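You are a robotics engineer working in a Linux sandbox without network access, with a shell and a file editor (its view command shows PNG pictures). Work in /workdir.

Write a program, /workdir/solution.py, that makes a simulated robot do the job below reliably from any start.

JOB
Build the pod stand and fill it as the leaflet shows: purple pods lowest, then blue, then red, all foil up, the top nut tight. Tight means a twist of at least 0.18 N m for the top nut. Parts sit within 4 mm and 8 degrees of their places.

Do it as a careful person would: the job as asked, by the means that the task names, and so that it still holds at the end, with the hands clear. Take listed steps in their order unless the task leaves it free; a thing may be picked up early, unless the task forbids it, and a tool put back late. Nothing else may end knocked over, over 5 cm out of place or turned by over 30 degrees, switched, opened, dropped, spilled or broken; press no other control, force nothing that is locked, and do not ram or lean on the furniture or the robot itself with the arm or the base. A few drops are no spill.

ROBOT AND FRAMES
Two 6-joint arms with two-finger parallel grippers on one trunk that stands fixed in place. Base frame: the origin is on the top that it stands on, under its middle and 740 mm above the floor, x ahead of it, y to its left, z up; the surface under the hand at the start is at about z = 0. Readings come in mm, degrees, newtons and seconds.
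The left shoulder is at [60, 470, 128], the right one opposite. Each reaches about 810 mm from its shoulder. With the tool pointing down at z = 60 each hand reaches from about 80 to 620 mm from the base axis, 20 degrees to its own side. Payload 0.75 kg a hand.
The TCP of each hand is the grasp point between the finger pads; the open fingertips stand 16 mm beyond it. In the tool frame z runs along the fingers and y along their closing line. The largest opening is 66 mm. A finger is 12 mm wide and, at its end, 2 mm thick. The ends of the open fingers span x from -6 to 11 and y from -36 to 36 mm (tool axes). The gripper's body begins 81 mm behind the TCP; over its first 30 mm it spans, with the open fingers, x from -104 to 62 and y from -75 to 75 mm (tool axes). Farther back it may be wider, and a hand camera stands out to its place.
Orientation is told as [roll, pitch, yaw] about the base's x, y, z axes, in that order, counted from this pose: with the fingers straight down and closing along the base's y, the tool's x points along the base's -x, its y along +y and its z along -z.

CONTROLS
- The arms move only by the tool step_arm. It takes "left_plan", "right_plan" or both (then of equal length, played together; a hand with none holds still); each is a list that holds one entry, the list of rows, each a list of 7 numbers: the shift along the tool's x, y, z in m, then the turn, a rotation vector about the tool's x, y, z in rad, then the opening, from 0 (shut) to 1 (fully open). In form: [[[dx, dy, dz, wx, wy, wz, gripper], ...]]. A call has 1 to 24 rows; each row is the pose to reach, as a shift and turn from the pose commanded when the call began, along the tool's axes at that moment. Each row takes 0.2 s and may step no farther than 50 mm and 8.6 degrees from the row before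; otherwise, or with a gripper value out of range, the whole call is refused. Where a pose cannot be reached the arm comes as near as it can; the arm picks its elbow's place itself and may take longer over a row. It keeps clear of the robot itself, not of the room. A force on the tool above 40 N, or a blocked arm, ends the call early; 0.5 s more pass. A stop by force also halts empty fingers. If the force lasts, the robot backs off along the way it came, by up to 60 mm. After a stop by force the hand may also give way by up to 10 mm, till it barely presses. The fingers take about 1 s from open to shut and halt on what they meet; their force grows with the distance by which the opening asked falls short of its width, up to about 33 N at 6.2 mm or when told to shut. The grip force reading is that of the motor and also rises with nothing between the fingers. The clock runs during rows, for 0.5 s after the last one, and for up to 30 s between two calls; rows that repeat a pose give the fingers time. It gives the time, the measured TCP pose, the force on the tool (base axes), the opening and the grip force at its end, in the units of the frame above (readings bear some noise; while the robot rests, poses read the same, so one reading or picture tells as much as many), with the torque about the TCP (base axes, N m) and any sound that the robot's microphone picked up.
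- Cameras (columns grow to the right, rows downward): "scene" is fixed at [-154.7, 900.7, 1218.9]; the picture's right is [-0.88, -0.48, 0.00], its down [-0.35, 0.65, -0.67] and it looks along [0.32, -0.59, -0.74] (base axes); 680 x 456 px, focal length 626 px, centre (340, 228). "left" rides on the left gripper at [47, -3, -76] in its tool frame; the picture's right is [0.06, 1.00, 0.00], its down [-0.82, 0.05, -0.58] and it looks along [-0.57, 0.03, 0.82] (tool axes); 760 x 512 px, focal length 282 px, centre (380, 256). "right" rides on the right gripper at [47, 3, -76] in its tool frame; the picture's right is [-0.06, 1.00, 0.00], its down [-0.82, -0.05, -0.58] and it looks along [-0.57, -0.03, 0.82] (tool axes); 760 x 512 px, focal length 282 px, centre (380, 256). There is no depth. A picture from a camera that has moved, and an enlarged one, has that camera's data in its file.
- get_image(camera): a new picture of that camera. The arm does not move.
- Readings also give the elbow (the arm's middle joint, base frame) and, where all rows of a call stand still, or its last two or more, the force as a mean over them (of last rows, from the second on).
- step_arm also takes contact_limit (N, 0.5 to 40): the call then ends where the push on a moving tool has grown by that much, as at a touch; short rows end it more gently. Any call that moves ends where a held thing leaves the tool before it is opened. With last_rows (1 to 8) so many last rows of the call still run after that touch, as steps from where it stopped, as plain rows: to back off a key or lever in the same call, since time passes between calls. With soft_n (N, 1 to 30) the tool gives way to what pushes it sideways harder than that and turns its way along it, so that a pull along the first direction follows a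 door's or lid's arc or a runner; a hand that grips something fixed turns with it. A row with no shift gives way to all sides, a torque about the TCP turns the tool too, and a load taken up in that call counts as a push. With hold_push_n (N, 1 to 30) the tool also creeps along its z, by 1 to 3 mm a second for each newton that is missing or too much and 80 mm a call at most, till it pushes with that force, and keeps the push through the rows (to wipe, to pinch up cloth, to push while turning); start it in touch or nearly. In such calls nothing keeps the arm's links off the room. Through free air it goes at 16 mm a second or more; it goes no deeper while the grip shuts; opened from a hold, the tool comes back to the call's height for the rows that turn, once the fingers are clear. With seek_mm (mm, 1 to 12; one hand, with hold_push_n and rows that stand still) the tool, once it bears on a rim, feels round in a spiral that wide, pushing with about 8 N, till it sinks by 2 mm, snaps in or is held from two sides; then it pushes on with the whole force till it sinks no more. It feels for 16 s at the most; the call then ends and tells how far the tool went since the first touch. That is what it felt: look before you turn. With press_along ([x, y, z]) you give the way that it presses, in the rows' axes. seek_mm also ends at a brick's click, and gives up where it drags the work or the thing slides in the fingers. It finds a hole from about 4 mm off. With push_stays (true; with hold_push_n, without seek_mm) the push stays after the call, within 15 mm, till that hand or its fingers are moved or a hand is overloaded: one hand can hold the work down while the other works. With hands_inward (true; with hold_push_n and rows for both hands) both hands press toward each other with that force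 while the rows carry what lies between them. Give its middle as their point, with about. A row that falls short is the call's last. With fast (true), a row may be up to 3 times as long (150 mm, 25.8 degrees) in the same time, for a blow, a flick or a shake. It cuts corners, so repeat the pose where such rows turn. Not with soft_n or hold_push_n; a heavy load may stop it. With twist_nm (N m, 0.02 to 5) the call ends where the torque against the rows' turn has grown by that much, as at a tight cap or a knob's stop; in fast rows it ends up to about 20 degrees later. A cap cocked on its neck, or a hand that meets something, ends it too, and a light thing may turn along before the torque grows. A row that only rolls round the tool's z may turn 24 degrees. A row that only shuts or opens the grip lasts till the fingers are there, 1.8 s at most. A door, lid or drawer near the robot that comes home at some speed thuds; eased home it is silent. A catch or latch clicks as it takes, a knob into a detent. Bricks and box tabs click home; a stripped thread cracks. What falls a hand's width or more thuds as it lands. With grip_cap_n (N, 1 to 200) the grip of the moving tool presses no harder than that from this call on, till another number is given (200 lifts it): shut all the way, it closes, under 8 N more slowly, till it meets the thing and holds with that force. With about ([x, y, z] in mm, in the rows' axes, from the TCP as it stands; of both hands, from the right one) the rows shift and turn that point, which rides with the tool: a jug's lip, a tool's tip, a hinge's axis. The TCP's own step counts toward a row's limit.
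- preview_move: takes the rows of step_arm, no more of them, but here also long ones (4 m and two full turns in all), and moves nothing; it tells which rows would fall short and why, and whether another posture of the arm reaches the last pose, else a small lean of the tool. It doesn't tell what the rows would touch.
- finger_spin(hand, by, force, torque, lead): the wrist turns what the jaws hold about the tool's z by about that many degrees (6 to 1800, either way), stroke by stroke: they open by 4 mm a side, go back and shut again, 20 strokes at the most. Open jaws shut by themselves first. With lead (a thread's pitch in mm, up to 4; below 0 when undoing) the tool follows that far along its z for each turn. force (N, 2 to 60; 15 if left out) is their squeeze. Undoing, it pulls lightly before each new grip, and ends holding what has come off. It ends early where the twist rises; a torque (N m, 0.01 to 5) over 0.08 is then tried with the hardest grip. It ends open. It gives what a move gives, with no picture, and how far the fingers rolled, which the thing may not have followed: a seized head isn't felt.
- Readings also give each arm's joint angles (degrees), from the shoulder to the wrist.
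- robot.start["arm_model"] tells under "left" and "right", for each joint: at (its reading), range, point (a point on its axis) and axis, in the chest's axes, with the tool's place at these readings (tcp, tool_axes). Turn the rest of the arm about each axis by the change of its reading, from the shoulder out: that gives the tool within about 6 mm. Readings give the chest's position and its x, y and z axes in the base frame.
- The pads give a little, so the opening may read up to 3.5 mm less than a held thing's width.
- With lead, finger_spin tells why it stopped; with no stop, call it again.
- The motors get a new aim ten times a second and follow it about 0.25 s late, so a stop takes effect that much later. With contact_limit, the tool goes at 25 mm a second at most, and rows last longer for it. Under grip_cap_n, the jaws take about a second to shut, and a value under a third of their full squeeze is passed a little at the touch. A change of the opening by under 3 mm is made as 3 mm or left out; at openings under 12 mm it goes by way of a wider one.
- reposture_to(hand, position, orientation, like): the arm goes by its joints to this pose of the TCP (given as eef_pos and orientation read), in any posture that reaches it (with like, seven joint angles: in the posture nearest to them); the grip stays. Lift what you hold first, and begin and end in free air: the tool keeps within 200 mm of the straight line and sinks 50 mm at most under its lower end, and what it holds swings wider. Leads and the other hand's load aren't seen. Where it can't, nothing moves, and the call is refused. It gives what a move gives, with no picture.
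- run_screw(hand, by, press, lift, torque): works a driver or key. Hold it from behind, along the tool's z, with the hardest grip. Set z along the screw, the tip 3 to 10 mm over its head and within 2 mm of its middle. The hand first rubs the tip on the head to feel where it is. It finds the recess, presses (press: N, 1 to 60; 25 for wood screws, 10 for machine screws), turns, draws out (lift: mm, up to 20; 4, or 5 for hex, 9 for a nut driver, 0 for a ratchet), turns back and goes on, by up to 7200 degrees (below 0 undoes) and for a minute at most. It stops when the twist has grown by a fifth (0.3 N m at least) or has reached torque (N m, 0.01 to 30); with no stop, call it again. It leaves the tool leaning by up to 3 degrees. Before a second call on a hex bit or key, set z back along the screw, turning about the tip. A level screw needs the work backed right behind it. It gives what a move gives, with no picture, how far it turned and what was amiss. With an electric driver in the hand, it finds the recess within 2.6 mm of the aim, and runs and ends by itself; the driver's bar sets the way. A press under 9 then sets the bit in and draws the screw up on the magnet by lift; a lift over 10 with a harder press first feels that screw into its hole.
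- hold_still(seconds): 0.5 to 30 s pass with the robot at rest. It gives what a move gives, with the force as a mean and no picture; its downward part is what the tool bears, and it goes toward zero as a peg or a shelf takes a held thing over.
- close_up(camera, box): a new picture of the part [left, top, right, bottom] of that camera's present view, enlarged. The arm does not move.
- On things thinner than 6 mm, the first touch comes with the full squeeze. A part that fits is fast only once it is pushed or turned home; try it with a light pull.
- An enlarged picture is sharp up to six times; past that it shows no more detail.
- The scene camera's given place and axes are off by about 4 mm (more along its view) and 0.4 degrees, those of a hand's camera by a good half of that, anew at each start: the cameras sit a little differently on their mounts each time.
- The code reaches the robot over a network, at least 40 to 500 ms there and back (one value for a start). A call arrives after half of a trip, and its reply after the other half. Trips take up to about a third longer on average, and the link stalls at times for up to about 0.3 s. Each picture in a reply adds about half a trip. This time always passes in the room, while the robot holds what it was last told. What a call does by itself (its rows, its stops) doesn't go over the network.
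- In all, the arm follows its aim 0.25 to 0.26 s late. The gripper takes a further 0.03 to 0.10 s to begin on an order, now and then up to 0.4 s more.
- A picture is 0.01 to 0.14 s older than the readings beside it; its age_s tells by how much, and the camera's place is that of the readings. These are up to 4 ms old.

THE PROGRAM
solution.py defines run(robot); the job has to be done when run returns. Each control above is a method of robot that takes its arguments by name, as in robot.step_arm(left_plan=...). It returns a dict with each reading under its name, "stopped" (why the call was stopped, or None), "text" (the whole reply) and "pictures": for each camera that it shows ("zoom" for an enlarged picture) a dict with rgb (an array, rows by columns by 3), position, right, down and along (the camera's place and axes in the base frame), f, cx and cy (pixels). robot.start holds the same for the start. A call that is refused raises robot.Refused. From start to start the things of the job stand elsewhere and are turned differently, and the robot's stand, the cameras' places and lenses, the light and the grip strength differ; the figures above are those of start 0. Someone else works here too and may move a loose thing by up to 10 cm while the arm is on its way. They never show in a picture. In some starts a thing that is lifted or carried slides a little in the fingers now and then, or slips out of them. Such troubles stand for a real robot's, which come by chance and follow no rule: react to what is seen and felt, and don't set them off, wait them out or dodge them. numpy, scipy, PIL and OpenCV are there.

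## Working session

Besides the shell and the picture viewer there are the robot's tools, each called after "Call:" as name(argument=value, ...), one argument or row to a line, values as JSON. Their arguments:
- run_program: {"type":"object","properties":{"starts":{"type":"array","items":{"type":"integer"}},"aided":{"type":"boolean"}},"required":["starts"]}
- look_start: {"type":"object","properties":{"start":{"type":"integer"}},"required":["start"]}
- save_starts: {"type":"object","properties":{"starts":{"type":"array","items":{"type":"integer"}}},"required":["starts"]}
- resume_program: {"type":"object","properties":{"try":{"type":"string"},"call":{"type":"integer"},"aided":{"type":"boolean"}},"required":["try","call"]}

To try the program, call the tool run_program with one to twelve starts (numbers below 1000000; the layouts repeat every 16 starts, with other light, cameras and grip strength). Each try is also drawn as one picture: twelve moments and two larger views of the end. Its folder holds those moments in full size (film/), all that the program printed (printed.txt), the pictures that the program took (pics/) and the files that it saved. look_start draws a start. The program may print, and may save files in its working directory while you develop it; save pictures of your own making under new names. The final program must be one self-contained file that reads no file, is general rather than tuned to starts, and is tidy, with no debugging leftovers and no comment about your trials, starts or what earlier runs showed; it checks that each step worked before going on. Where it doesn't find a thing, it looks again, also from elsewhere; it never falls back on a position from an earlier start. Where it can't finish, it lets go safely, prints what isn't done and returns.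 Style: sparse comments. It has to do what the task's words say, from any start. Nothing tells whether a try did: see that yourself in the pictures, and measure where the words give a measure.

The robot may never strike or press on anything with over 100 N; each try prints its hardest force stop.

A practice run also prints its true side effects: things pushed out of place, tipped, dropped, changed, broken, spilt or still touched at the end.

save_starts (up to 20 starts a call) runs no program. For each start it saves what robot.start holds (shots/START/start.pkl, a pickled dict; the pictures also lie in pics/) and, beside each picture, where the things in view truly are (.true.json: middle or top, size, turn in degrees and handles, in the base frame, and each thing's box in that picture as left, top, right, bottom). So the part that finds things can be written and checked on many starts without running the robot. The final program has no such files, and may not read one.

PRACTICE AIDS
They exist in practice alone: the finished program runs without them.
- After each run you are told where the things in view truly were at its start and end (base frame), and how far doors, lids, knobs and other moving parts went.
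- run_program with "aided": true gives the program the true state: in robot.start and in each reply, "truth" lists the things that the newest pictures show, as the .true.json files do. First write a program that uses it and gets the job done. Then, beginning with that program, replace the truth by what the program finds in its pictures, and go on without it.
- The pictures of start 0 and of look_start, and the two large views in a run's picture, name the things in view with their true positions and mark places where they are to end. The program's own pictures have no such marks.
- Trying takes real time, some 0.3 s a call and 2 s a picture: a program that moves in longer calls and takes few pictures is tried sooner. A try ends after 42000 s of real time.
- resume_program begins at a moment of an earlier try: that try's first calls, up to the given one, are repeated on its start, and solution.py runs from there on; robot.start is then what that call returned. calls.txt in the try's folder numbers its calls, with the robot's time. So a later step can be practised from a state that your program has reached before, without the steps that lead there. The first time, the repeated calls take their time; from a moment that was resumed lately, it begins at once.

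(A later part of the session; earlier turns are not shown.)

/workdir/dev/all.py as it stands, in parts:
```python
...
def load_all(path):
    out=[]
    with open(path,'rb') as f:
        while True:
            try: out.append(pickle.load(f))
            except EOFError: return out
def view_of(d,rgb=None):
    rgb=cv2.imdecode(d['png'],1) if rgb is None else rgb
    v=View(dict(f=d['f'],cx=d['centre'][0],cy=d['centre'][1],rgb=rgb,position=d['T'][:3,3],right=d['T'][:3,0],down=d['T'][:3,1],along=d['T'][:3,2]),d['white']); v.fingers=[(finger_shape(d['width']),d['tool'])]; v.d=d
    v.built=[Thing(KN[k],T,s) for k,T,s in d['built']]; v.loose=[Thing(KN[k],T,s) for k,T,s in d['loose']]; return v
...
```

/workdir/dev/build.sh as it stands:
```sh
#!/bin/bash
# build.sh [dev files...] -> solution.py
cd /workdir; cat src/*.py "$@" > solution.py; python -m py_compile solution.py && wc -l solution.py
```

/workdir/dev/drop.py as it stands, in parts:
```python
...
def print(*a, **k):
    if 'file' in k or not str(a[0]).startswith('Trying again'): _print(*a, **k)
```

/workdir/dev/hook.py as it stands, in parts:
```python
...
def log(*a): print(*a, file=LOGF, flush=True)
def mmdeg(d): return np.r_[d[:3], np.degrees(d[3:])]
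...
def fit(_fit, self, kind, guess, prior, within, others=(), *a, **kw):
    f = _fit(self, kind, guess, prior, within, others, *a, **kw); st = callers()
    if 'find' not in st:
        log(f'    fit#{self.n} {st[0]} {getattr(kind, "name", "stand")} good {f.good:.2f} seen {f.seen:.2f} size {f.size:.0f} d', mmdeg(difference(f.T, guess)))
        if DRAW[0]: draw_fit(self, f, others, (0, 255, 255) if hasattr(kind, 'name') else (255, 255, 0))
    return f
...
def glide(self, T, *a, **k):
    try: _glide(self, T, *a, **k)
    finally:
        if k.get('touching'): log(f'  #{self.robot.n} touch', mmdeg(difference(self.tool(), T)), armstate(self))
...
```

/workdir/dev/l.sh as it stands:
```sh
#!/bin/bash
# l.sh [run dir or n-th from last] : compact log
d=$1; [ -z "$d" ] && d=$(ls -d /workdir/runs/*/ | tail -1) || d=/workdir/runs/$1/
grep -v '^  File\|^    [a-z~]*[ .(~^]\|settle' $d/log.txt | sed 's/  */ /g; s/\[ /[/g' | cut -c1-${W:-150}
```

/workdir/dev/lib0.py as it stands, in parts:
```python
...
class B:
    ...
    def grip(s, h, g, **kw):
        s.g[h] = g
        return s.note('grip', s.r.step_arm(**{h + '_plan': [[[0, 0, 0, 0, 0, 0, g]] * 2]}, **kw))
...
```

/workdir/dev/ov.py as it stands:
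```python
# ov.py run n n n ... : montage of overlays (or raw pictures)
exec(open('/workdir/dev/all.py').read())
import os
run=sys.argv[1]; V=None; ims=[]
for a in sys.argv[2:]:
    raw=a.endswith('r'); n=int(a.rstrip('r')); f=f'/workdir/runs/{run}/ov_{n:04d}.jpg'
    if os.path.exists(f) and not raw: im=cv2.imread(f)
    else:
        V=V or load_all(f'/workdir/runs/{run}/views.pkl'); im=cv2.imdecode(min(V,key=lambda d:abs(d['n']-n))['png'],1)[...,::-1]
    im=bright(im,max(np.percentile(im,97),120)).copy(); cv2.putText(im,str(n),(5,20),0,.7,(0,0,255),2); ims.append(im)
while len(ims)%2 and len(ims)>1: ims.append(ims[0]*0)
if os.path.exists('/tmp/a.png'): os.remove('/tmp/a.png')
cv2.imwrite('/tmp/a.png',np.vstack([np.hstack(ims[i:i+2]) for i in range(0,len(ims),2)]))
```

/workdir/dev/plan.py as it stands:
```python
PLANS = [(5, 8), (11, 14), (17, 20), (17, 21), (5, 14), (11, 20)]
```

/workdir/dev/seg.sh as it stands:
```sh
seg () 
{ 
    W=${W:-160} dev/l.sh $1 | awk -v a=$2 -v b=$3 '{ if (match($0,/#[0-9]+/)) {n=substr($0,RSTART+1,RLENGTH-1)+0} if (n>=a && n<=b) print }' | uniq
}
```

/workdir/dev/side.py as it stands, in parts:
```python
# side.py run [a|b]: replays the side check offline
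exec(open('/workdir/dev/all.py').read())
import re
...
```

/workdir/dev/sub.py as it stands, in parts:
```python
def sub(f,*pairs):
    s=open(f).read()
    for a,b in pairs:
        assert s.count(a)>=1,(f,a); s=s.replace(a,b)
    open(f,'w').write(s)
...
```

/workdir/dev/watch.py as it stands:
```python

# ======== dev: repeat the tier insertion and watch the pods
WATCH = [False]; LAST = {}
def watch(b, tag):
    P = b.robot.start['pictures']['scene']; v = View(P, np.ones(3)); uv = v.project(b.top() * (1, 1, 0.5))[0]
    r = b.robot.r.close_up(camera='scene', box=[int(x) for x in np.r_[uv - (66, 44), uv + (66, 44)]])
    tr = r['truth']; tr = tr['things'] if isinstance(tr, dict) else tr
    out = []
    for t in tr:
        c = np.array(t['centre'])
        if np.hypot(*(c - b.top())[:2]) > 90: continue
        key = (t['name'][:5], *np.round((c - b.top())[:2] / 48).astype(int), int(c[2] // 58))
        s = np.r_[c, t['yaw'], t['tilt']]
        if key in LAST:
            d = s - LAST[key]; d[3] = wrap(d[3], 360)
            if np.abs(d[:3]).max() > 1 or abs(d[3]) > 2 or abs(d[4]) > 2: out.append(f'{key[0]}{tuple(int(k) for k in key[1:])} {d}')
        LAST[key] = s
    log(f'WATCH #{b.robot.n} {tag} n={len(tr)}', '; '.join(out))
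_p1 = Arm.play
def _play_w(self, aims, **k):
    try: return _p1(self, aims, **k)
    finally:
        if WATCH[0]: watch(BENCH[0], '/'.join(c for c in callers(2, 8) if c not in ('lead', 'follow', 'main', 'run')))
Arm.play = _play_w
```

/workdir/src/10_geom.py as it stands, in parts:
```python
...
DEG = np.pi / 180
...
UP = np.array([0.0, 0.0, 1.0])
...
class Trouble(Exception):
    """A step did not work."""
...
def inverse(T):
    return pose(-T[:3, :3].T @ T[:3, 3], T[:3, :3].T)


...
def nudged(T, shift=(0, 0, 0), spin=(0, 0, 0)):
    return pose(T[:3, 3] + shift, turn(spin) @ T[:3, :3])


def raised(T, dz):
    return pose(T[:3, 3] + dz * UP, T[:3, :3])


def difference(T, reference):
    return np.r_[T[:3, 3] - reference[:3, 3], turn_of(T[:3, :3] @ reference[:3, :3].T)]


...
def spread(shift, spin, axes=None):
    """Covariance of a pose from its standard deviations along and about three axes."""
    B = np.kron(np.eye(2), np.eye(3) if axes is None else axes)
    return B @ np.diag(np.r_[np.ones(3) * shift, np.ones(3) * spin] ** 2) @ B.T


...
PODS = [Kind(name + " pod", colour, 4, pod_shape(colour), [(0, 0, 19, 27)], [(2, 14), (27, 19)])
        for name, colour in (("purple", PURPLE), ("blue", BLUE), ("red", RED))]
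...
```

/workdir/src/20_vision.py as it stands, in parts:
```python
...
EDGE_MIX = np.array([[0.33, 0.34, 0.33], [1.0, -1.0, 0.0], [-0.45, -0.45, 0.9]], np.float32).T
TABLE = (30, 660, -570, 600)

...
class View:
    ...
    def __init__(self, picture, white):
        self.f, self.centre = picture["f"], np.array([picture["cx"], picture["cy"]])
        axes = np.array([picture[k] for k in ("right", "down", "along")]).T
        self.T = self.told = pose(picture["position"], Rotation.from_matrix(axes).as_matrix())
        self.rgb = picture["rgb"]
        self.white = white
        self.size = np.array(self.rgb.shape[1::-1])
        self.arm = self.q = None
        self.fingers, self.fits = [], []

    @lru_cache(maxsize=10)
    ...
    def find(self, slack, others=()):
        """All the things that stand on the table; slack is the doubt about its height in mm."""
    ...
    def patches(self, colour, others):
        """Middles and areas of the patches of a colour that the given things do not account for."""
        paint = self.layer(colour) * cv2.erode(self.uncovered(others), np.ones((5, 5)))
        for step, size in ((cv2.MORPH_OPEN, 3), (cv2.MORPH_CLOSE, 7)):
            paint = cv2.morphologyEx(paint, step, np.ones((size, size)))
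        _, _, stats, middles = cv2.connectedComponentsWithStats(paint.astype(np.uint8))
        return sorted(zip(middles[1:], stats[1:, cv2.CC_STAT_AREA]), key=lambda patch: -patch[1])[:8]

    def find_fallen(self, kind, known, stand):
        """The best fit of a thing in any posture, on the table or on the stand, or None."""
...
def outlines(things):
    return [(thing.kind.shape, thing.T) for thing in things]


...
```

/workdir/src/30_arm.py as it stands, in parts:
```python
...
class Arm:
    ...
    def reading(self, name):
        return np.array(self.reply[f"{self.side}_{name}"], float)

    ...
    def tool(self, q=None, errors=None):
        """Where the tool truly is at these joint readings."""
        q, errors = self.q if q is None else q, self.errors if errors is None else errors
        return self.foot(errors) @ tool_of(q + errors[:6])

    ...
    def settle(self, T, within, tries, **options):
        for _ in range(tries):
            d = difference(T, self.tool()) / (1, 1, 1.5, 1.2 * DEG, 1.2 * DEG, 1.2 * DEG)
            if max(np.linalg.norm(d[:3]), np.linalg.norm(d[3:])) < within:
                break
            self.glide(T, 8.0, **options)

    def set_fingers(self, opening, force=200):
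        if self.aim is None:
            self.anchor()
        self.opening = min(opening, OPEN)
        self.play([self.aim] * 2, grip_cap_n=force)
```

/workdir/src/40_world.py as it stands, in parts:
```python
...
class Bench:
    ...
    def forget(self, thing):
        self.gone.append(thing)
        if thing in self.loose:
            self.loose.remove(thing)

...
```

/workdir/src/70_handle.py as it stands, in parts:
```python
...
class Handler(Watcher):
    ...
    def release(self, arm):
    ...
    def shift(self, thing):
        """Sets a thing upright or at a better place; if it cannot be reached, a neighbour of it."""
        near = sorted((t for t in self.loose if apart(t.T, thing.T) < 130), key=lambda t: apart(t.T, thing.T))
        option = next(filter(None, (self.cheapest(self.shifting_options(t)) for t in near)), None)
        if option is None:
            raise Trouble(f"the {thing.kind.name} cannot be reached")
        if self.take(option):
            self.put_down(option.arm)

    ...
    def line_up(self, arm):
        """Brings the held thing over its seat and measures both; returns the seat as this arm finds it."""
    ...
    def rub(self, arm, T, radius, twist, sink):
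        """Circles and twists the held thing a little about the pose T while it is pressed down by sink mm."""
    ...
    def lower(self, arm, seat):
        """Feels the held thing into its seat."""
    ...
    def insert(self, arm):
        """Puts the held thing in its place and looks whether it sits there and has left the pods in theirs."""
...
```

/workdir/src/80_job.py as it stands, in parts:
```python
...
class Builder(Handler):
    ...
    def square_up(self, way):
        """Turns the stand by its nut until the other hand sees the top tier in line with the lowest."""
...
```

```bash
cd /workdir
for d in runs/042*; do echo "--- $d"; grep -h "^TIP\|TROUBLE\|>#.* shift\|forget\|search\|  #.* look_under\|take False\|Error" $d/log.txt | sed 's/  */ /g; s/\[ /[/g; s/, .rng.*//' | uniq | cut -c1-150 | head -32; done
```

```text
--- runs/042_start10
TIP plan {'pod': 5, 'stage': 8
 #69 look_under built 2
TIP #165 []
TROUBLE #165 tip failed
TIP #188 []
TROUBLE #188 tip failed
 #253 look_under built 8
 #413 look_under built 14
 #591 look_under built 20
 #784 look_under built 21
--- runs/042_start2
TIP plan {'pod': 17, 'stage': 21
 #67 look_under built 2
 #70 take False w 66.1 q [38. 27.7 77. -2.4 56.6 7.8]
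TROUBLE #196 the post does not sit right
 #232 look_under built 8
 >#279 forget blue pod [435.6 -361.6 0. ] lean 0['take', 'fetch', 'advance']
TROUBLE #279 the blue pod is no longer there
 >#283 shift blue pod [371.6 18.9 41.8] lean 27
 >#300 shift blue pod [371.6 18.9 41.8] lean 27
TROUBLE #300 the blue pod cannot be reached
 >#303 shift blue pod [371.6 18.9 41.8] lean 27
TROUBLE #303 the blue pod cannot be reached
 >#305 shift blue pod [371.6 18.9 41.8] lean 27
TROUBLE #305 the blue pod cannot be reached
 >#307 shift blue pod [371.6 18.9 41.8] lean 27
TROUBLE #307 the blue pod cannot be reached
 >#309 shift blue pod [371.6 18.9 41.8] lean 27
TROUBLE #309 the blue pod cannot be reached
 >#311 shift blue pod [371.6 18.9 41.8] lean 27
TROUBLE #311 the blue pod cannot be reached
 >#313 shift blue pod [371.6 18.9 41.8] lean 27
TROUBLE #313 the blue pod cannot be reached
 >#315 shift blue pod [371.6 18.9 41.8] lean 27
TROUBLE #315 the blue pod cannot be reached
--- runs/042_start3
TIP plan {'pod': 17, 'stage': 20
 #73 look_under built 2
 #225 look_under built 8
 #385 look_under built 14
TIP #477 []
TROUBLE #477 tip failed
 #550 look_under built 20
 #752 look_under built 21
--- runs/042_start5
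TIP plan {'pod': 5, 'stage': 14
 #69 look_under built 2
TROUBLE #127 the purple pod cannot be seated as it is held
TROUBLE #132 the purple pod cannot be seated as it is held
TIP #168 []
TROUBLE #168 tip failed
 #222 look_under built 8
 >#375 forget blue pod [347.5 -26.6 78. ] lean 0['strike_off', 'look_under', 'advance']
 #375 look_under built 13
 >#375 shift tier [347.3 21.4 132. ] lean 0
 >#393 search blue pod
 >#399 shift blue pod [329.2 -106.7 26.6] lean 177
 >#420 shift blue pod [359.2 255. 21.6] lean 96
 #425 take False w 66.0 q [-9.2 16.2 107.6 -39. 77.1 -51.9]
 >#425 shift blue pod [359. 255.5 14.7] lean 82
 #508 look_under built 14
 #653 look_under built 20
 #857 look_under built 21
--- runs/042_start7
TIP plan {'pod': 11, 'stage': 14
 #78 look_under built 2
 >#155 forget purple pod [70.1 -267.4 0. ] lean 0['take_in', 'scan', 'scan_from']
 #155 take False w 66.0 q [68. -18. 136.5 14.3 71.1 -120.6]
 >#155 search purple pod
 #212 search raised Trouble: a purple pod was not found
TROUBLE #212 a purple pod was not found
 >#214 search purple pod
 #272 search raised Trouble: a purple pod was not found
TROUBLE #272 a purple pod was not found
 >#274 search purple pod
 #332 search raised Trouble: a purple pod was not found
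TROUBLE #332 a purple pod was not found
 >#337 search purple pod
 #394 search raised Trouble: a purple pod was not found
TROUBLE #394 a purple pod was not found
 >#396 search purple pod
 #454 search raised Trouble: a purple pod was not found
TROUBLE #454 a purple pod was not found
 >#456 search purple pod
 #514 search raised Trouble: a purple pod was not found
TROUBLE #514 a purple pod was not found
 >#516 search purple pod
 #574 search raised Trouble: a purple pod was not found
TROUBLE #574 a purple pod was not found
 >#576 search purple pod
 #634 search raised Trouble: a purple pod was not found
TROUBLE #634 a purple pod was not found
 >#636 search purple pod
 #694 search raised Trouble: a purple pod was not found
TROUBLE #694 a purple pod was not found
--- runs/042_start8
TIP plan {'pod': 11, 'stage': 20
 #71 look_under built 2
 #225 look_under built 8
TIP #325 [('lungo', [392.0, 21.0, 97.0], 33)]
 #393 look_under built 14
 >#576 forget blue pod [389.4 30.3 78.9] lean 1['strike_off', 'look_under', 'advance']
 #576 look_under built 19
 >#576 shift lid [341.4 29.6 190. ] lean 0
 >#596 shift top post [341.4 29.6 146. ] lean 0
 >#619 shift red pod [342.7 -18.4 136. ] lean 0
 >#641 shift red pod [293.4 28.3 136. ] lean 0
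 >#662 shift red pod [389.4 30.8 136. ] lean 0
 >#682 shift red pod [340.1 77.6 136. ] lean 0
 >#702 shift tier [341.4 29.6 132. ] lean 0
 >#720 search blue pod
 >#722 shift blue pod [395.2 24.7 85.3] lean 31
 #726 take False w 65.9 q [-53.1 37.1 42.6 -3. 92.7 -17.4]
 >#726 shift blue pod [393.9 27. 84.7] lean 28
 #730 take False w 65.9 q [-51.9 48.1 20.4 -5.7 109.8 164.3]
 >#730 shift blue pod [394.1 23.5 87.2] lean 30
 #734 take False w 65.9 q [-53.4 38.9 39.4 -2.7 94.9 -20. ]
 >#734 shift blue pod [394.2 24.7 88.6] lean 35
 #816 look_under built 14
TROUBLE #944 the top post does not sit right
 #988 look_under built 20
 #1190 look_under built 21
```

```bash
cd /workdir; . dev/seg.sh; seg 042_start5 352 375 | grep -v "judge" | head -30; echo; seg 042_start2 279 300 | grep -v "judge\|set_fingers\|settle" | head -20; grep -h "fallen#" runs/042_start2/log.txt | head -5; python3 dev/ov.py 042_start7 155r 158r; cp /tmp/a.png /tmp/b.png; python3 dev/ov.py 042_start2 283 196; python3 -c "
import cv2,os,numpy as np; a=np.vstack([cv2.imread('/tmp/b.png'),cv2.imread('/tmp/a.png')]); os.remove('/tmp/a.png'); cv2.imwrite('/tmp/a.png',a)"
```

```text
 fit#352 sight_held tier good 0.86 seen 0.69 size 2714 d [-1.2 0.8 0.1 -0.2 -0.2 -0.2]
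 fit#352 sight_stand stand good 0.71 seen 0.48 size 1112 d [0.1 0.8 -0.7 -0.1 0.1 0.2]
 #355 rub r 1.5 [-0.6 0.7 -6.9 0. -0. -0.3] w 31.5 gf 32.5 F [6.3 -10.9 1.9] M [5. 14. 2.]
 #356 touch [0.3 -1. 5.4 -0.5 -0.3 -0.3] w 31.5 gf 31.8 F [1.7 -4.4 10.9] M [31. 14. -3.]
 #357 rub r 1 [-0.1 -1.4 2.2 -0.7 -0.3 -0.2] w 31.5 gf 31.8 F [2.8 -5.2 5.8] M [5. -1. 12.]
 #358 rub r 1.5 [-0.1 -1.1 2.5 -1. -0.5 -0.1] w 31.5 gf 31.6 F [3.8 -6.9 6.3] M [4. -1. 2.]
 #359 touch [-0.8 0.3 -0.2 -0. 0.1 -0.2] w 31.5 gf 32.1 F [-5.4 7.9 -3.8] M [-6. -6. 8.]
 !#360 step_arm None ['heard: thud'] ['play', 'set_fingers', 'release', 'insert', 'insert_tip', 'advance']
 #360 set_fingers w 41.4 gf 0.1 F [-0.8 1.6 0.8] M [-11. -4. -1.]
 #363 set_fingers w 66.0 gf 0.0 F [0.9 -2.3 2. ] M [15. 7. 6.]
 fit#364 sight_stand stand good 0.71 seen 0.54 size 1205 d [-0.7 0.3 2.1 -0.1 -0.1 1.6]
== #364 t 732.4 cpu 124 built 14 loose 7 
 >#364 look_under 
 fit#366 sight_tiers stand good 0.83 seen 0.98 size 3285 d [0.4 -0.5 1.3 -0.2 0.1 -0.2]
 fit#366 sight_tiers stand good 0.87 seen 0.58 size 849 d [0.2 -0.5 -0.4 0.1 0.1 -0.2]
 fit#366 sight_tiers stand good 0.80 seen 0.75 size 1020 d [0.1 0.2 -0.1 0. -0. 0.3]
 fit#366 sight_tiers stand good 0.88 seen 0.87 size 934 d [0. 0.3 0.2 0. -0.2 0.2]
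 #366 sight_tiers [0.1, -0.2]
 #366 review [('p', 0), ('p', 0), ('b', 0), ('b', 0)]
 fit#369 sight_tiers stand good 0.74 seen 0.97 size 3327 d [-0.2 -1.9 2.7 -0.1 0. -0.1]
 fit#369 sight_tiers stand good 0.70 seen 0.46 size 719 d [-0. -0.1 -0.4 -0. 0. 0.1]
 fit#369 sight_tiers stand good 0.68 seen 0.67 size 971 d [-0. 0.3 -0.2 -0.1 -0.1 -0. ]
 fit#369 sight_tiers stand good 0.85 seen 0.95 size 1014 d [0.1 -0.1 0.2 0.1 -0.2 -0.2]
 #369 sight_tiers [-0.1, -0.5]
 #369 review [('p', 0), ('b', 1), ('b', 0)]
 fit#372 sight_tiers stand good 0.79 seen 0.98 size 3304 d [0.1 -0.3 1.6 -0.3 0.1 -0.2]
 fit#372 sight_tiers stand good 0.80 seen 0.55 size 794 d [0.3 -0.4 -0.5 0. 0. -0.3]
 fit#372 sight_tiers stand good 0.80 seen 0.76 size 1019 d [0.3 0.2 -0.4 -0. -0.1 0.1]
 fit#372 sight_tiers stand good 0.86 seen 0.88 size 926 d [-0. -0.1 0.1 -0. -0. 0.1]
 #372 sight_tiers [0.3, -0.1]

 fit#279 sight blue pod good 0.01 seen 1.00 size 432 d [-0.3 -0.5 -0. 0. 0. 0. ]
 >#279 forget blue pod [435.6 -361.6 0. ] lean 0['take', 'fetch', 'advance']
 #279 take raised Trouble: the blue pod is no longer there
TROUBLE #279 the blue pod is no longer there
 >#280 inspect 
 fallen#283 blue pod (array([371.6, 18.9, 41.8]), 27, np.float64(0.9), np.float64(0.41))
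 fit#283 sight_stand stand good 0.66 seen 1.00 size 1927 d [-0.2 4.1 2.2 0.4 -0. -0.2]
 #283 review []
 #283 inspect built 10
== #283 t 626.2 cpu 123 built 10 loose 11 
 >#283 shift blue pod [371.6 18.9 41.8] lean 27
 >#283 take post [276.1 91.8 0. ] lean 0 left tilt 14 heading -64 cost 0.1
 fit#285 sight post good 0.90 seen 1.00 size 549 d [-0. 0.1 0.8 0.2 0.1 0.3]
 fit#287 sight post good 0.98 seen 1.00 size 723 d [-0.5 0.3 2.1 -0.2 0. -0.7]
 #291 take True w 26.8 q [-59.1 10.3 104.7 -5.8 48.9 5.8]
 >#291 put_down post
 fit#294 sight_held post good 0.88 seen 0.98 size 801 d [1. -0.3 1.9 0.3 -0.4 0.9]
 fit#294 sight_held post good 0.89 seen 0.98 size 801 d [1. -0.3 1.9 0.3 -0.4 0.8]
 #296 touch [-0. -1.1 3.5 -0.3 -0.1 -0.2] w 26.8 gf 21.9 F [0.5 -1.5 4.8] M [16. 13. 6.]
== #300 t 667.1 cpu 129 built 10 loose 11 
    fallen#283 blue pod (array([371.6,  18.9,  41.8]), 27, np.float64(0.9), np.float64(0.41))
```

View /tmp/a.png

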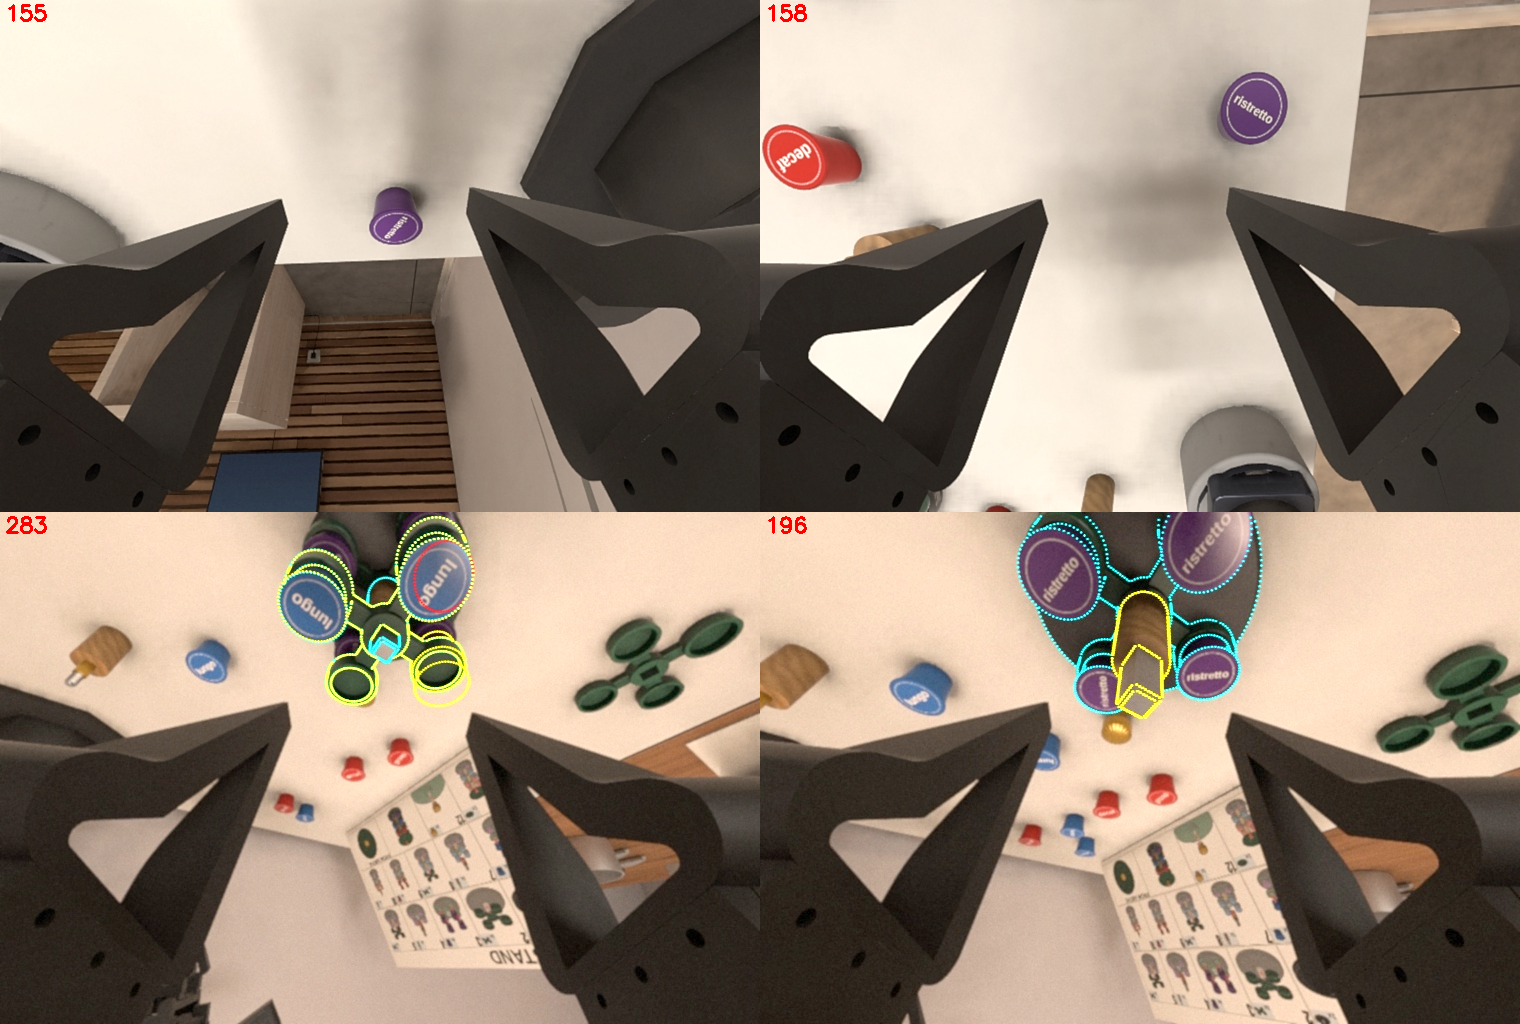

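```bash
cd /workdir; python3 - <<'E'
import sys; sys.path.insert(0,'dev')
from sub import *
sub('src/20_vision.py',("TABLE = (30, 660, -570, 600)","TABLE = (-50, 690, -600, 600)"),
("""        fits = []
        for middle, pixels in self.patches(kind.colour, outlines(t for t in known if t.kind.colour == kind.colour)):""",
"""        alike, fits = [thing for thing in known if thing.kind.colour == kind.colour], []
        alike += [self.fit(thing.kind, thing.T, spread(3, DEG), 6) for thing in alike]
        for middle, pixels in self.patches(kind.colour, outlines(alike)):"""))
sub('src/70_handle.py',("""        if option is None:
            raise Trouble(f"the {thing.kind.name} cannot be reached")""","""        if option is None:
            self.forget(thing)
            raise Trouble(f"the {thing.kind.name} cannot be reached")"""))
E
python3 - <<'E'
exec(open('/workdir/dev/all.py').read())
d=[d for d in load_all('runs/042_start2/views.pkl') if d['n']==283][0]; v=view_of(d)
print(v.find_fallen(PODS[1],v.loose+v.built,v.built))
for d in load_all('runs/042_start7/views.pkl'):
    if d['n'] in (155,158): v=view_of(d); print([(f.kind.name,f.T[:2,3].round()) for f in v.find(3)])
E
. dev/seg.sh; seg 042_start2 190 200 | cut -c1-120 | head -14; seg 042_start8 935 945 | cut -c1-120 | head -20
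cat > dev/j3.py <<'E'

RESUME = ('038_start23', 350)
def main(b):
    arm = next(a for a in b.arms if a.held)
    arm.aim = None
    seat = b.line_up(arm)
    b.lower(arm, seat); back = inverse(arm.grasp); H = arm.tool(); rng = np.random.default_rng(1)
    arm.set_fingers(arm.grip.leaving)
    for cycle in range(45):
        arm.settle(H, 0.6, 4)
        arm.set_fingers(0)
        off = rng.normal(size=3) * (1, 1, 0)
        T = nudged(seat.T, off - 1.5 * UP, rng.normal(size=3) * DEG)
        arm.glide(raised(T, -3) @ back, 5.0, touching=True)
        b.rub(arm, T, 1.5, 1.5 * DEG, 9)
        watch(b, 'before')
        log('OFF', cycle, mmdeg(difference(arm.tool(), H)), arm.reading('force'), [(k[0][:3], k[3], int(v[4])) for k, v in LAST.items() if k[1:3] == (0, 0)])
        arm.set_fingers(arm.grip.leaving)
        watch(b, 'RELEASE')
    b.release(arm)
E
dev/build.sh dev/hook.py dev/watch.py dev/j3.py
```

```text
None
[('purple pod', array([   1., -279.]))]
 #190 touch [-0.7 -0.5 4. -0. 0.2 0.1] w 26.6 gf 22.5 F [-0.1 -0.9 10.5] M [24. 7. 7.]
 #191 touch [-0.5 0.2 0.1 0.1 0.1 -0.2] w 26.6 gf 22.3 F [1.5 -6. -1.4] M [-12. -2. 9.]
 #192 set_fingers w 36.7 gf 0.1 F [5.6 -9.4 -1.2] M [8. 9. 2.]
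 #195 set_fingers w 65.7 gf 0.0 F [-1.8 0.6 -3. ] M [-2. -2. 7.]
 fit#196 sight_stand stand good 0.72 seen 0.61 size 1727 d [0. 0.1 1.3 -0.2 0.4 -0.1]
 fit#196 judge post good 0.86 seen 1.00 size 557 d [-1.1 1. 3.2 -0.4 -0.7 -0.7]
 fit#196 judge post good 0.86 seen 1.00 size 557 d [-1.1 1. 3.3 -0.4 -0.7 -0.7]
TROUBLE #196 the post does not sit right
 >#196 inspect 
 fit#198 sight_stand stand good 0.71 seen 0.76 size 1870 d [0.1 -0.2 1.4 -0.4 0.4 0.1]
 fit#198 judge tier good 0.63 seen 0.49 size 845 d [-0.4 0.2 1. -0. -0.6 -0.3]
 fit#198 judge purple pod good 1.00 seen 0.76 size 244 d [-1. 1.7 3.6 1.3 -0.4 -0. ]
 fit#198 judge purple pod good 0.90 seen 0.70 size 218 d [0.3 0.2 -0. 0.5 -0.1 -0. ]
 fit#198 judge purple pod good 0.95 seen 0.70 size 164 d [0.4 0.3 -0.4 0.6 -0.6 0. ]
 #936 rub r 1.5 [-1.8 1.1 -7.8 -0. 0.3 -0. ] w 27.2 gf 24.1 F [6.1 -8.4 0.8] M [9. 1. 7.]
 #937 touch [-0.1 -0.9 4.4 -0.7 -0.4 -0.2] w 27.2 gf 24.4 F [-1.1 -0.6 7.6] M [14. 15. -3.]
 #938 touch [-0.6 0.7 0.2 0. 0.1 -0.1] w 27.2 gf 24.4 F [-3.6 5.6 -1.6] M [-8. -1. -6.]
 #939 touch [-0.3 0.6 0.2 0.2 0.1 0.1] w 27.2 gf 24.0 F [-5.3 7.6 -2. ] M [-9. 0. -12.]
 #940 set_fingers w 37.0 gf 0.0 F [-2.6 3.7 -0.7] M [8. 0. -8.]
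 #943 set_fingers w 65.9 gf 0.0 F [-1.3 1.5 -2.9] M [-7. -4. 5.]
 fit#944 sight_stand stand good 0.68 seen 0.69 size 1621 d [-0.1 0. -0. -0.1 -0.2 -0.5]
 fit#944 judge top post good 0.84 seen 1.00 size 391 d [-1.2 1.2 3.8 -1.4 -0.9 0. ]
 fit#944 judge top post good 0.84 seen 1.00 size 391 d [-1.2 1.2 3.8 -1.3 -0.9 -0. ]
TROUBLE #944 the top post does not sit right
 >#944 inspect 
2207 solution.py
```

Call:
resume_program(
  try="038_start23",
  call=350,
  aided=true,
)

```text
start 23: the program ran to its end; ended at 1369 s after 432 calls; force stops 0; side effects: none; picture: runs/043_start23/film.png
truly, at the start (base frame, mm): pod tier middle [182.0, 219.0, 7.0], turned 6.0 degrees; ristretto coffee pod middle [477.0, -289.0, 14.0], turned -6.0 degrees; ristretto coffee pod middle [228.0, -79.0, 14.0], turned 137.0 degrees; ristretto coffee pod middle [366.0, -356.0, 14.0], turned -80.0 degrees; ristretto coffee pod middle [71.0, -267.0, 14.0], turned 151.0 degrees; post middle [126.0, 34.0, 37.0], turned -93.0 degrees; pod tier middle [377.0, 459.0, 7.0], turned 16.0 degrees; lungo coffee pod middle [241.0, -394.0, 14.0], turned 96.0 degrees; lungo coffee pod middle [240.0, -476.0, 14.0], turned 132.0 degrees; lungo coffee pod middle [470.0, -19.0, 14.0], turned 79.0 degrees; lungo coffee pod middle [388.0, -143.0, 14.0], turned -120.0 degrees; post middle [571.0, 181.0, 37.0], turned 32.0 degrees; pod tier middle [425.0, 264.0, 7.0], turned -72.0 degrees; decaf coffee pod middle [513.0, -476.0, 14.0], turned -174.0 degrees; decaf coffee pod middle [358.0, -482.0, 14.0], turned -173.0 degrees; decaf coffee pod middle [279.0, -269.0, 14.0], turned 22.0 degrees
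truly, at the end (base frame, mm): pod tier middle [345.0, 20.0, 81.0], turned 91.0 degrees; ristretto coffee pod middle [344.0, -29.0, 34.0], turned 25.0 degrees; ristretto coffee pod middle [394.0, 20.0, 34.0], turned 110.0 degrees; ristretto coffee pod middle [345.0, 67.0, 34.0], turned -80.0 degrees; ristretto coffee pod middle [297.0, 20.0, 34.0], turned 32.0 degrees; post middle [345.0, 20.0, 125.0], turned -88.0 degrees; pod tier middle [345.0, 19.0, 139.0], turned -89.0 degrees; lungo coffee pod middle [196.0, -77.0, 14.0], turned -60.0 degrees; lungo coffee pod middle [402.0, 80.0, 21.0], turned 14.0 degrees; lungo coffee pod middle [508.0, -159.0, 14.0], turned -53.0 degrees; lungo coffee pod middle [394.0, 20.0, 92.0], turned -163.0 degrees; post middle [345.0, 20.0, 67.0], turned 2.0 degrees; pod tier middle [345.0, 20.0, 23.0], turned -90.0 degrees; decaf coffee pod middle [513.0, -476.0, 14.0], turned -174.0 degrees; decaf coffee pod middle [358.0, -482.0, 14.0], turned -173.0 degrees; decaf coffee pod middle [279.0, -269.0, 14.0], turned 22.0 degrees
The stand is built and filled, and its nut is tight.
```

```bash
cd /workdir; grep "RELEASE\|^OFF\|raised\|Error\|TROUBLE\|heard" runs/043_start23/log.txt | sed "s/  */ /g; s/\. / /g; s/\.\]/]/g; s/\[ /[/g; s/('pod', /t/g; s/('pos', /p/g; s/, /:/g; s/)//g; s/WATCH #[0-9]* RELEASE n=[0-9]*/   R/" | grep -v '^ *R *$' | cut -c1-230 | head -100
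```

```text
OFF 0 [2 3.5 -0.2 -2.3 0 0.4] [2.4 -5.5 7.1] [t1:2:p2:4:t2:7:p1:2:t0:0]
   R post(0:0:2 [-3 -2 -1 1 -4]; pod t(0:0:2 [-3 -3 -2 1 -7]; lungo(0:1:1 [0 0 0 12 -5]; lungo(0:-1:1 [-3 1 0 1 -2]; lungo(1:0:1 [-4 1 2 0 -2]
OFF 1 [-1 0.7 1 -1.1 -0.9 0.3] [2.6 -5.9 7.1] [t1:0:p2:0:t2:2:p1:0:t0:0]
OFF 2 [-1 -1.2 0.4 -0.5 -0.9 -0.2] [2.2 -6 6.3] [t1:1:p2:1:t2:1:p1:1:t0:0]
   R post(0:0:2 [1 2 0 0 1]; pod t(0:0:2 [2 2 0 0 3]
OFF 3 [0.1 0.3 -0 -1.2 0.4 1 ] [2.7 -4.7 4.9] [t1:1:p2:1:t2:1:p1:1:t0:0]
   R post(0:0:2 [2 3 1 -1 3]; pod t(0:0:2 [2 3 1 -1 5]
OFF 4 [-0.3 -0.3 1.3 -2 -0.9 0.1] [2.5 -5.5 8.9] [t1:1:p2:1:t2:2:p1:1:t0:0]
   R post(0:0:2 [-2 2 0 0 -1]; pod t(0:0:2 [-1 2 -1 0 -2]
OFF 5 [1.8 -3.4 -0.2 0.9 -0.1 0.7] [3 -6.4 5.9] [t1:3:p2:3:t2:0:p1:3:t0:0]
   R pod t(0:0:1 [-1 2 -1 -1 -2]; post(0:0:2 [-1 4 0 -1 -2]; pod t(0:0:2 [-1 4 -1 -2 1]; lungo(0:1:1 [-1 3 -3 0 -2]; lungo(1:-1:1 [-1 3 1 4 1]; lungo(1:0:1 [0 2 0 0 -2]
OFF 6 [-1.2 -0.6 0.7 -1.2 -2.3 -0.8] [3.7 -5.4 7.4] [t1:1:p2:1:t2:2:p1:1:t0:0]
OFF 7 [0.7 -1.1 0.8 -1.4 -0.9 -0.3] [2.6 -5.3 8.2] [t1:2:p2:2:t2:1:p1:2:t0:0]
   R post(0:0:2 [-2 1 0 0 -2]; pod t(0:0:2 [-2 2 -1 0 -1]; lungo(0:1:1 [-1 2 -1 1 -2]; lungo(1:0:1 [-1 2 1 0 -2]
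OFF 8 [0.5 -0.1 2.7 -2.5 -0.2 -0.3] [2.9 -5.6 8.6] [t1:1:p2:1:t2:1:p1:1:t0:0]
   R post(0:0:2 [-2 1 0 0 -1]
OFF 9 [0.7 -2.6 3.2 -1.7 -2.3 -0.2] [1.3 -4.1 9.4] [t1:3:p2:2:t2:1:p1:3:t0:0]
   R pod t(0:0:1 [-2 2 0 0 -3]; post(0:0:2 [-2 4 0 0 -2]; pod t(0:0:2 [-2 3 -1 0 -1]; lungo(0:1:1 [-2 3 -2 0 -2]; lungo(1:0:1 [-1 2 0 0 -3]; post(0:0:1 [-1 1 -1 0 -3]
OFF 10 [1.6 -0.3 1.8 -2.4 -0.7 -0.5] [2.8 -3.9 7.3] [t1:2:p2:2:t2:2:p1:2:t0:0]
   R pod t(0:0:1 [-2 1 0 0 -2]; post(0:0:2 [-3 1 0 0 -2]; pod t(0:0:2 [-4 1 -1 1 -2]; lungo(0:1:1 [-2 0 -1 0 -2]; lungo(1:0:1 [-2 1 2 0 -2]
OFF 11 [0.1 0.1 0 -1 0.3 -0.4] [3.5 -7.3 7.2] [t1:1:p2:1:t2:2:p1:1:t0:0]
OFF 12 [-1.1 -1.1 0.7 -0.5 -1.5 -1.7] [2.2 -6.1 7.5] [t1:1:p2:1:t2:2:p1:1:t0:0]
   R post(0:0:2 [-1 2 0 0 -1]
OFF 13 [-1.2 -1.4 0.6 -1.5 -2.5 -1.4] [1.4 -5.7 7.2] [t1:1:p2:1:t2:2:p1:1:t0:0]
   R post(0:0:2 [0 2 0 0 -1]; pod t(0:0:2 [0 2 -1 0 -2]; lungo(0:-1:1 [0 2 0 2 1]
OFF 14 [0.5 -0.9 0.8 -1.3 -0.4 0.1] [2.5 -4.4 7.4] [t1:1:p2:1:t2:2:p1:1:t0:0]
   R post(0:0:2 [-2 1 0 0 -1]; pod t(0:0:2 [-2 1 -1 0 -2]
OFF 15 [2.1 -1 0.7 -1.5 0.4 -2.5] [2.8 -6.4 7.9] [t1:2:p2:2:t2:2:p1:2:t0:0]
   R pod t(0:0:1 [-2 1 0 1 -2]; post(0:0:2 [-3 2 0 4 -2]; pod t(0:0:2 [-4 1 -1 3 -2]; lungo(0:1:1 [-3 1 -1 2 -5]; lungo(0:-1:1 [0 1 0 -6 -2]; lungo(1:0:1 [-2 2 2 1 -2]
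OFF 16 [-0.6 -0.7 1 -1.2 -1.5 0.4] [3.6 -5.8 7.4] [t1:1:p2:1:t2:2:p1:1:t0:0]
   R post(0:0:2 [-2 2 0 0 -1]; pod t(0:0:2 [-2 2 -1 -1 -2]; lungo(0:-1:1 [0 1 0 3 0]
OFF 17 [-1.6 0.3 -1.3 -0.7 -1.5 -1.6] [3.9 -6.7 5.9] [t1:0:p2:0:t2:2:p1:0:t0:0]
OFF 18 [-2.1 -0.7 0.1 -0.7 -0.8 0.5] [-2.1 1 6.4] [t1:1:p2:1:t2:4:p1:1:t0:0]
   R pod t(0:0:2 [1 1 -1 -1 -4]
OFF 19 [-0.8 -0.7 0.7 -0.9 -1.7 0.5] [2.8 -6.6 7.6] [t1:1:p2:1:t2:3:p1:1:t0:0]
   R post(0:0:2 [0 2 0 0 -1]; pod t(0:0:2 [0 2 -1 -1 -3]
OFF 20 [3.1 -1.2 1.4 -0.8 1.7 -1 ] [3 -6.3 8.6] [t1:2:p2:2:t2:2:p1:2:t0:0]
   R pod t(0:0:1 [-2 1 0 0 -2]; post(0:0:2 [-4 1 0 1 -2]; pod t(0:0:2 [-5 2 -1 4 -2]; lungo(1:-1:1 [-2 1 2 4 -1]; lungo(1:0:1 [-2 1 2 0 -2]
OFF 21 [-1 0.2 0.4 -1.9 -1.1 0.6] [3 -6.1 6.6] [t1:0:p2:0:t2:2:p1:0:t0:0]
OFF 22 [-0.1 0.2 0.9 -2.4 -1.1 -1 ] [2 -4.8 7.8] [t1:1:p2:1:t2:3:p1:1:t0:0]
   R post(0:0:2 [-2 0 0 1 -1]; pod t(0:0:2 [-1 0 -1 1 -3]
OFF 23 [0.1 -3.2 0.9 0.2 -0.7 -0 ] [3.1 -6.6 6.3] [t1:2:p2:2:t2:1:p1:2:t0:0]
   R pod t(0:0:1 [-1 2 0 0 -2]; post(0:0:2 [-1 4 0 0 -2]; pod t(0:0:2 [-1 3 -1 0 -1]; lungo(1:-1:1 [-1 2 1 5 1]; lungo(1:0:1 [-1 2 0 0 -2]
OFF 24 [0.1 -1.4 0.5 -0.9 -0.4 -0.9] [2.5 -4.3 6.1] [t1:1:p2:1:t2:1:p1:1:t0:0]
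   R pod t(0:0:2 [-1 2 -1 1 -1]
OFF 25 [0.1 -0.2 1.2 -2.2 -1.2 1.6] [2.9 -5.1 8.3] [t1:1:p2:1:t2:2:p1:1:t0:0]
   R post(0:0:2 [-2 1 0 0 -1]; pod t(0:0:2 [-2 1 -1 0 -2]
OFF 26 [0.1 -0.5 1.3 -1.3 0.2 -0.2] [2.1 -5.1 6.2] [t1:1:p2:1:t2:1:p1:1:t0:0]
OFF 27 [0.9 0.3 0.2 -0.6 1.1 0.5] [4.2 -6.2 6.6] [t1:1:p2:1:t2:1:p1:1:t0:0]
   R post(0:0:2 [-2 0 0 0 -1]; pod t(0:0:2 [-2 0 0 0 -1]
OFF 28 [-0.2 0.1 0.5 -1.1 -0.7 0.3] [1.7 -5.6 7.4] [t1:1:p2:1:t2:1:p1:1:t0:0]
   R post(0:0:2 [-2 -1 0 1 1]; pod t(0:0:2 [-2 -2 1 0 4]
OFF 29 [1.3 0.9 0.2 -2.4 -0.4 1.5] [2.7 -6.6 7.6] [t1:2:p2:2:t2:3:p1:1:t0:0]
   R post(0:0:2 [-3 0 0 0 -2]; pod t(0:0:2 [-2 0 -1 -1 -3]; lungo(1:-1:1 [-2 -1 0 0 -1]
OFF 30 [-0.1 -2.8 0.8 1.3 0.1 -1.2] [2.2 -5.7 8 ] [t1:2:p2:2:t2:1:p1:2:t0:0]
   R pod t(0:0:1 [-1 2 0 0 -2]; post(0:0:2 [-1 2 0 0 -2]; pod t(0:0:2 [-1 3 0 0 -1]; lungo(1:-1:1 [-1 2 1 3 1]; lungo(1:0:1 [0 2 0 0 -2]
OFF 31 [-1.3 -0.5 0.4 -1.1 -1.4 1.2] [2.4 -5.9 6.8] [t1:1:p2:1:t2:3:p1:1:t0:0]
   R post(0:0:2 [1 2 0 -1 1]; pod t(0:0:2 [1 3 0 -1 1]
OFF 32 [2.9 -0.5 1.2 -2.8 0 0.3] [2.6 -4.5 7.4] [t1:2:p2:2:t2:2:p1:2:t0:0]
   R post(0:0:2 [-2 1 0 -1 -1]; pod t(0:0:2 [-3 1 -1 1 -1]; lungo(1:0:1 [-2 0 1 0 -1]
OFF 33 [0 -3.9 1.1 0.5 -2 0.1] [2.6 -5.8 8.2] [t1:2:p2:2:t2:2:p1:2:t0:0]
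   R pod t(0:0:1 [-1 2 0 0 -2]; post(0:0:2 [-1 4 0 0 -2]; pod t(0:0:2 [-1 4 -1 -1 -2]; lungo(1:0:1 [-1 2 1 0 -2]; post(0:0:1 [-1 2 0 0 -2]
OFF 34 [-1.2 -2.9 1 0.4 -1.7 -0.3] [2.4 -5.1 6.5] [t1:2:p2:2:t2:2:p1:2:t0:0]
   R pod t(0:0:1 [-1 2 0 0 -2]; post(0:0:2 [0 3 0 0 -2]; pod t(0:0:2 [0 3 -1 -1 -2]; lungo(1:0:1 [-1 2 0 0 -2]
OFF 35 [0.2 -0.2 0.4 -2 -1 -1.1] [2.4 -5.5 7.4] [t1:1:p2:1:t2:2:p1:1:t0:0]
OFF 36 [-0.1 -1.4 0.8 -1.2 -1 0.7] [2.9 -6.6 7.1] [t1:1:p2:1:t2:2:p1:1:t0:0]
   R pod t(0:0:2 [-1 2 -1 -1 -2]
OFF 37 [-1.3 -0.1 1 -1.7 -2.2 0.3] [1.2 -6.1 8.5] [t1:0:p2:0:t2:2:p1:0:t0:0]
OFF 38 [-0.8 -1.5 0 -0.8 -1.2 -1.7] [2.1 -5.1 8.5] [t1:1:p2:1:t2:2:p1:1:t0:0]
   R post(0:0:2 [0 2 0 0 -1]; pod t(0:0:2 [0 2 -1 0 -2]; lungo(1:0:1 [0 2 0 0 -1]
OFF 39 [-3.4 -3.8 2.5 -0.7 -1.6 -1.2] [0.7 -4.9 7.7] [t1:3:p2:3:t2:5:p1:2:t0:0]
   R pod t(0:0:1 [0 2 0 0 -3]; post(0:0:2 [1 4 0 -1 -3]; pod t(0:0:2 [2 4 -1 -1 -5]; lungo(1:0:1 [0 3 0 0 -3]; post(0:0:1 [0 2 0 0 -2]
OFF 40 [1.8 1.4 3.4 -3.1 0.6 -0.4] [3.2 -4.8 9.5] [t1:2:p2:2:t2:2:p1:2:t0:0]
   R pod t(0:0:1 [-2 0 0 0 -2]; post(0:0:2 [-2 0 0 0 -2]; pod t(0:0:2 [-3 0 -1 1 -2]; lungo(1:0:1 [-2 0 1 0 -2]
OFF 41 [-1.2 -1.3 0 -0.7 -1.2 0.2] [3.4 -6.7 6.5] [t1:1:p2:1:t2:1:p1:1:t0:0]
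   R post(0:0:2 [1 2 0 -1 1]; pod t(0:0:2 [2 3 1 -1 3]
OFF 42 [-0 -1.5 1.6 -1.7 -1.7 -0.2] [2.3 -5.1 8.1] [t1:1:p2:1:t2:2:p1:2:t0:0]
   R pod t(0:0:1 [-1 2 0 0 -1]; post(0:0:2 [-1 2 0 0 -1]; pod t(0:0:2 [-1 2 -1 0 -2]; lungo(1:0:1 [-1 2 1 0 -1]
OFF 43 [-1.5 -2.4 0.7 -0.8 -2.5 -1.2] [2.2 -6.3 6.8] [t1:1:p2:1:t2:3:p1:1:t0:0]
   R pod t(0:0:1 [-1 2 0 0 -1]; post(0:0:2 [0 2 0 1 -1]; pod t(0:0:2 [0 2 -1 0 -3]; lungo(1:0:1 [0 2 0 0 -1]
OFF 44 [1.3 -1.5 1.3 -1.4 -0 -0.8] [2 -5.1 9.3] [t1:2:p2:2:t2:1:p1:2:t0:0]
   R pod t(0:0:1 [-1 2 0 1 -2]; post(0:0:2 [-3 3 0 3 -2]; pod t(0:0:2 [-3 3 -1 3 -1]; lungo(1:0:1 [0 2 1 -4 -2]
```

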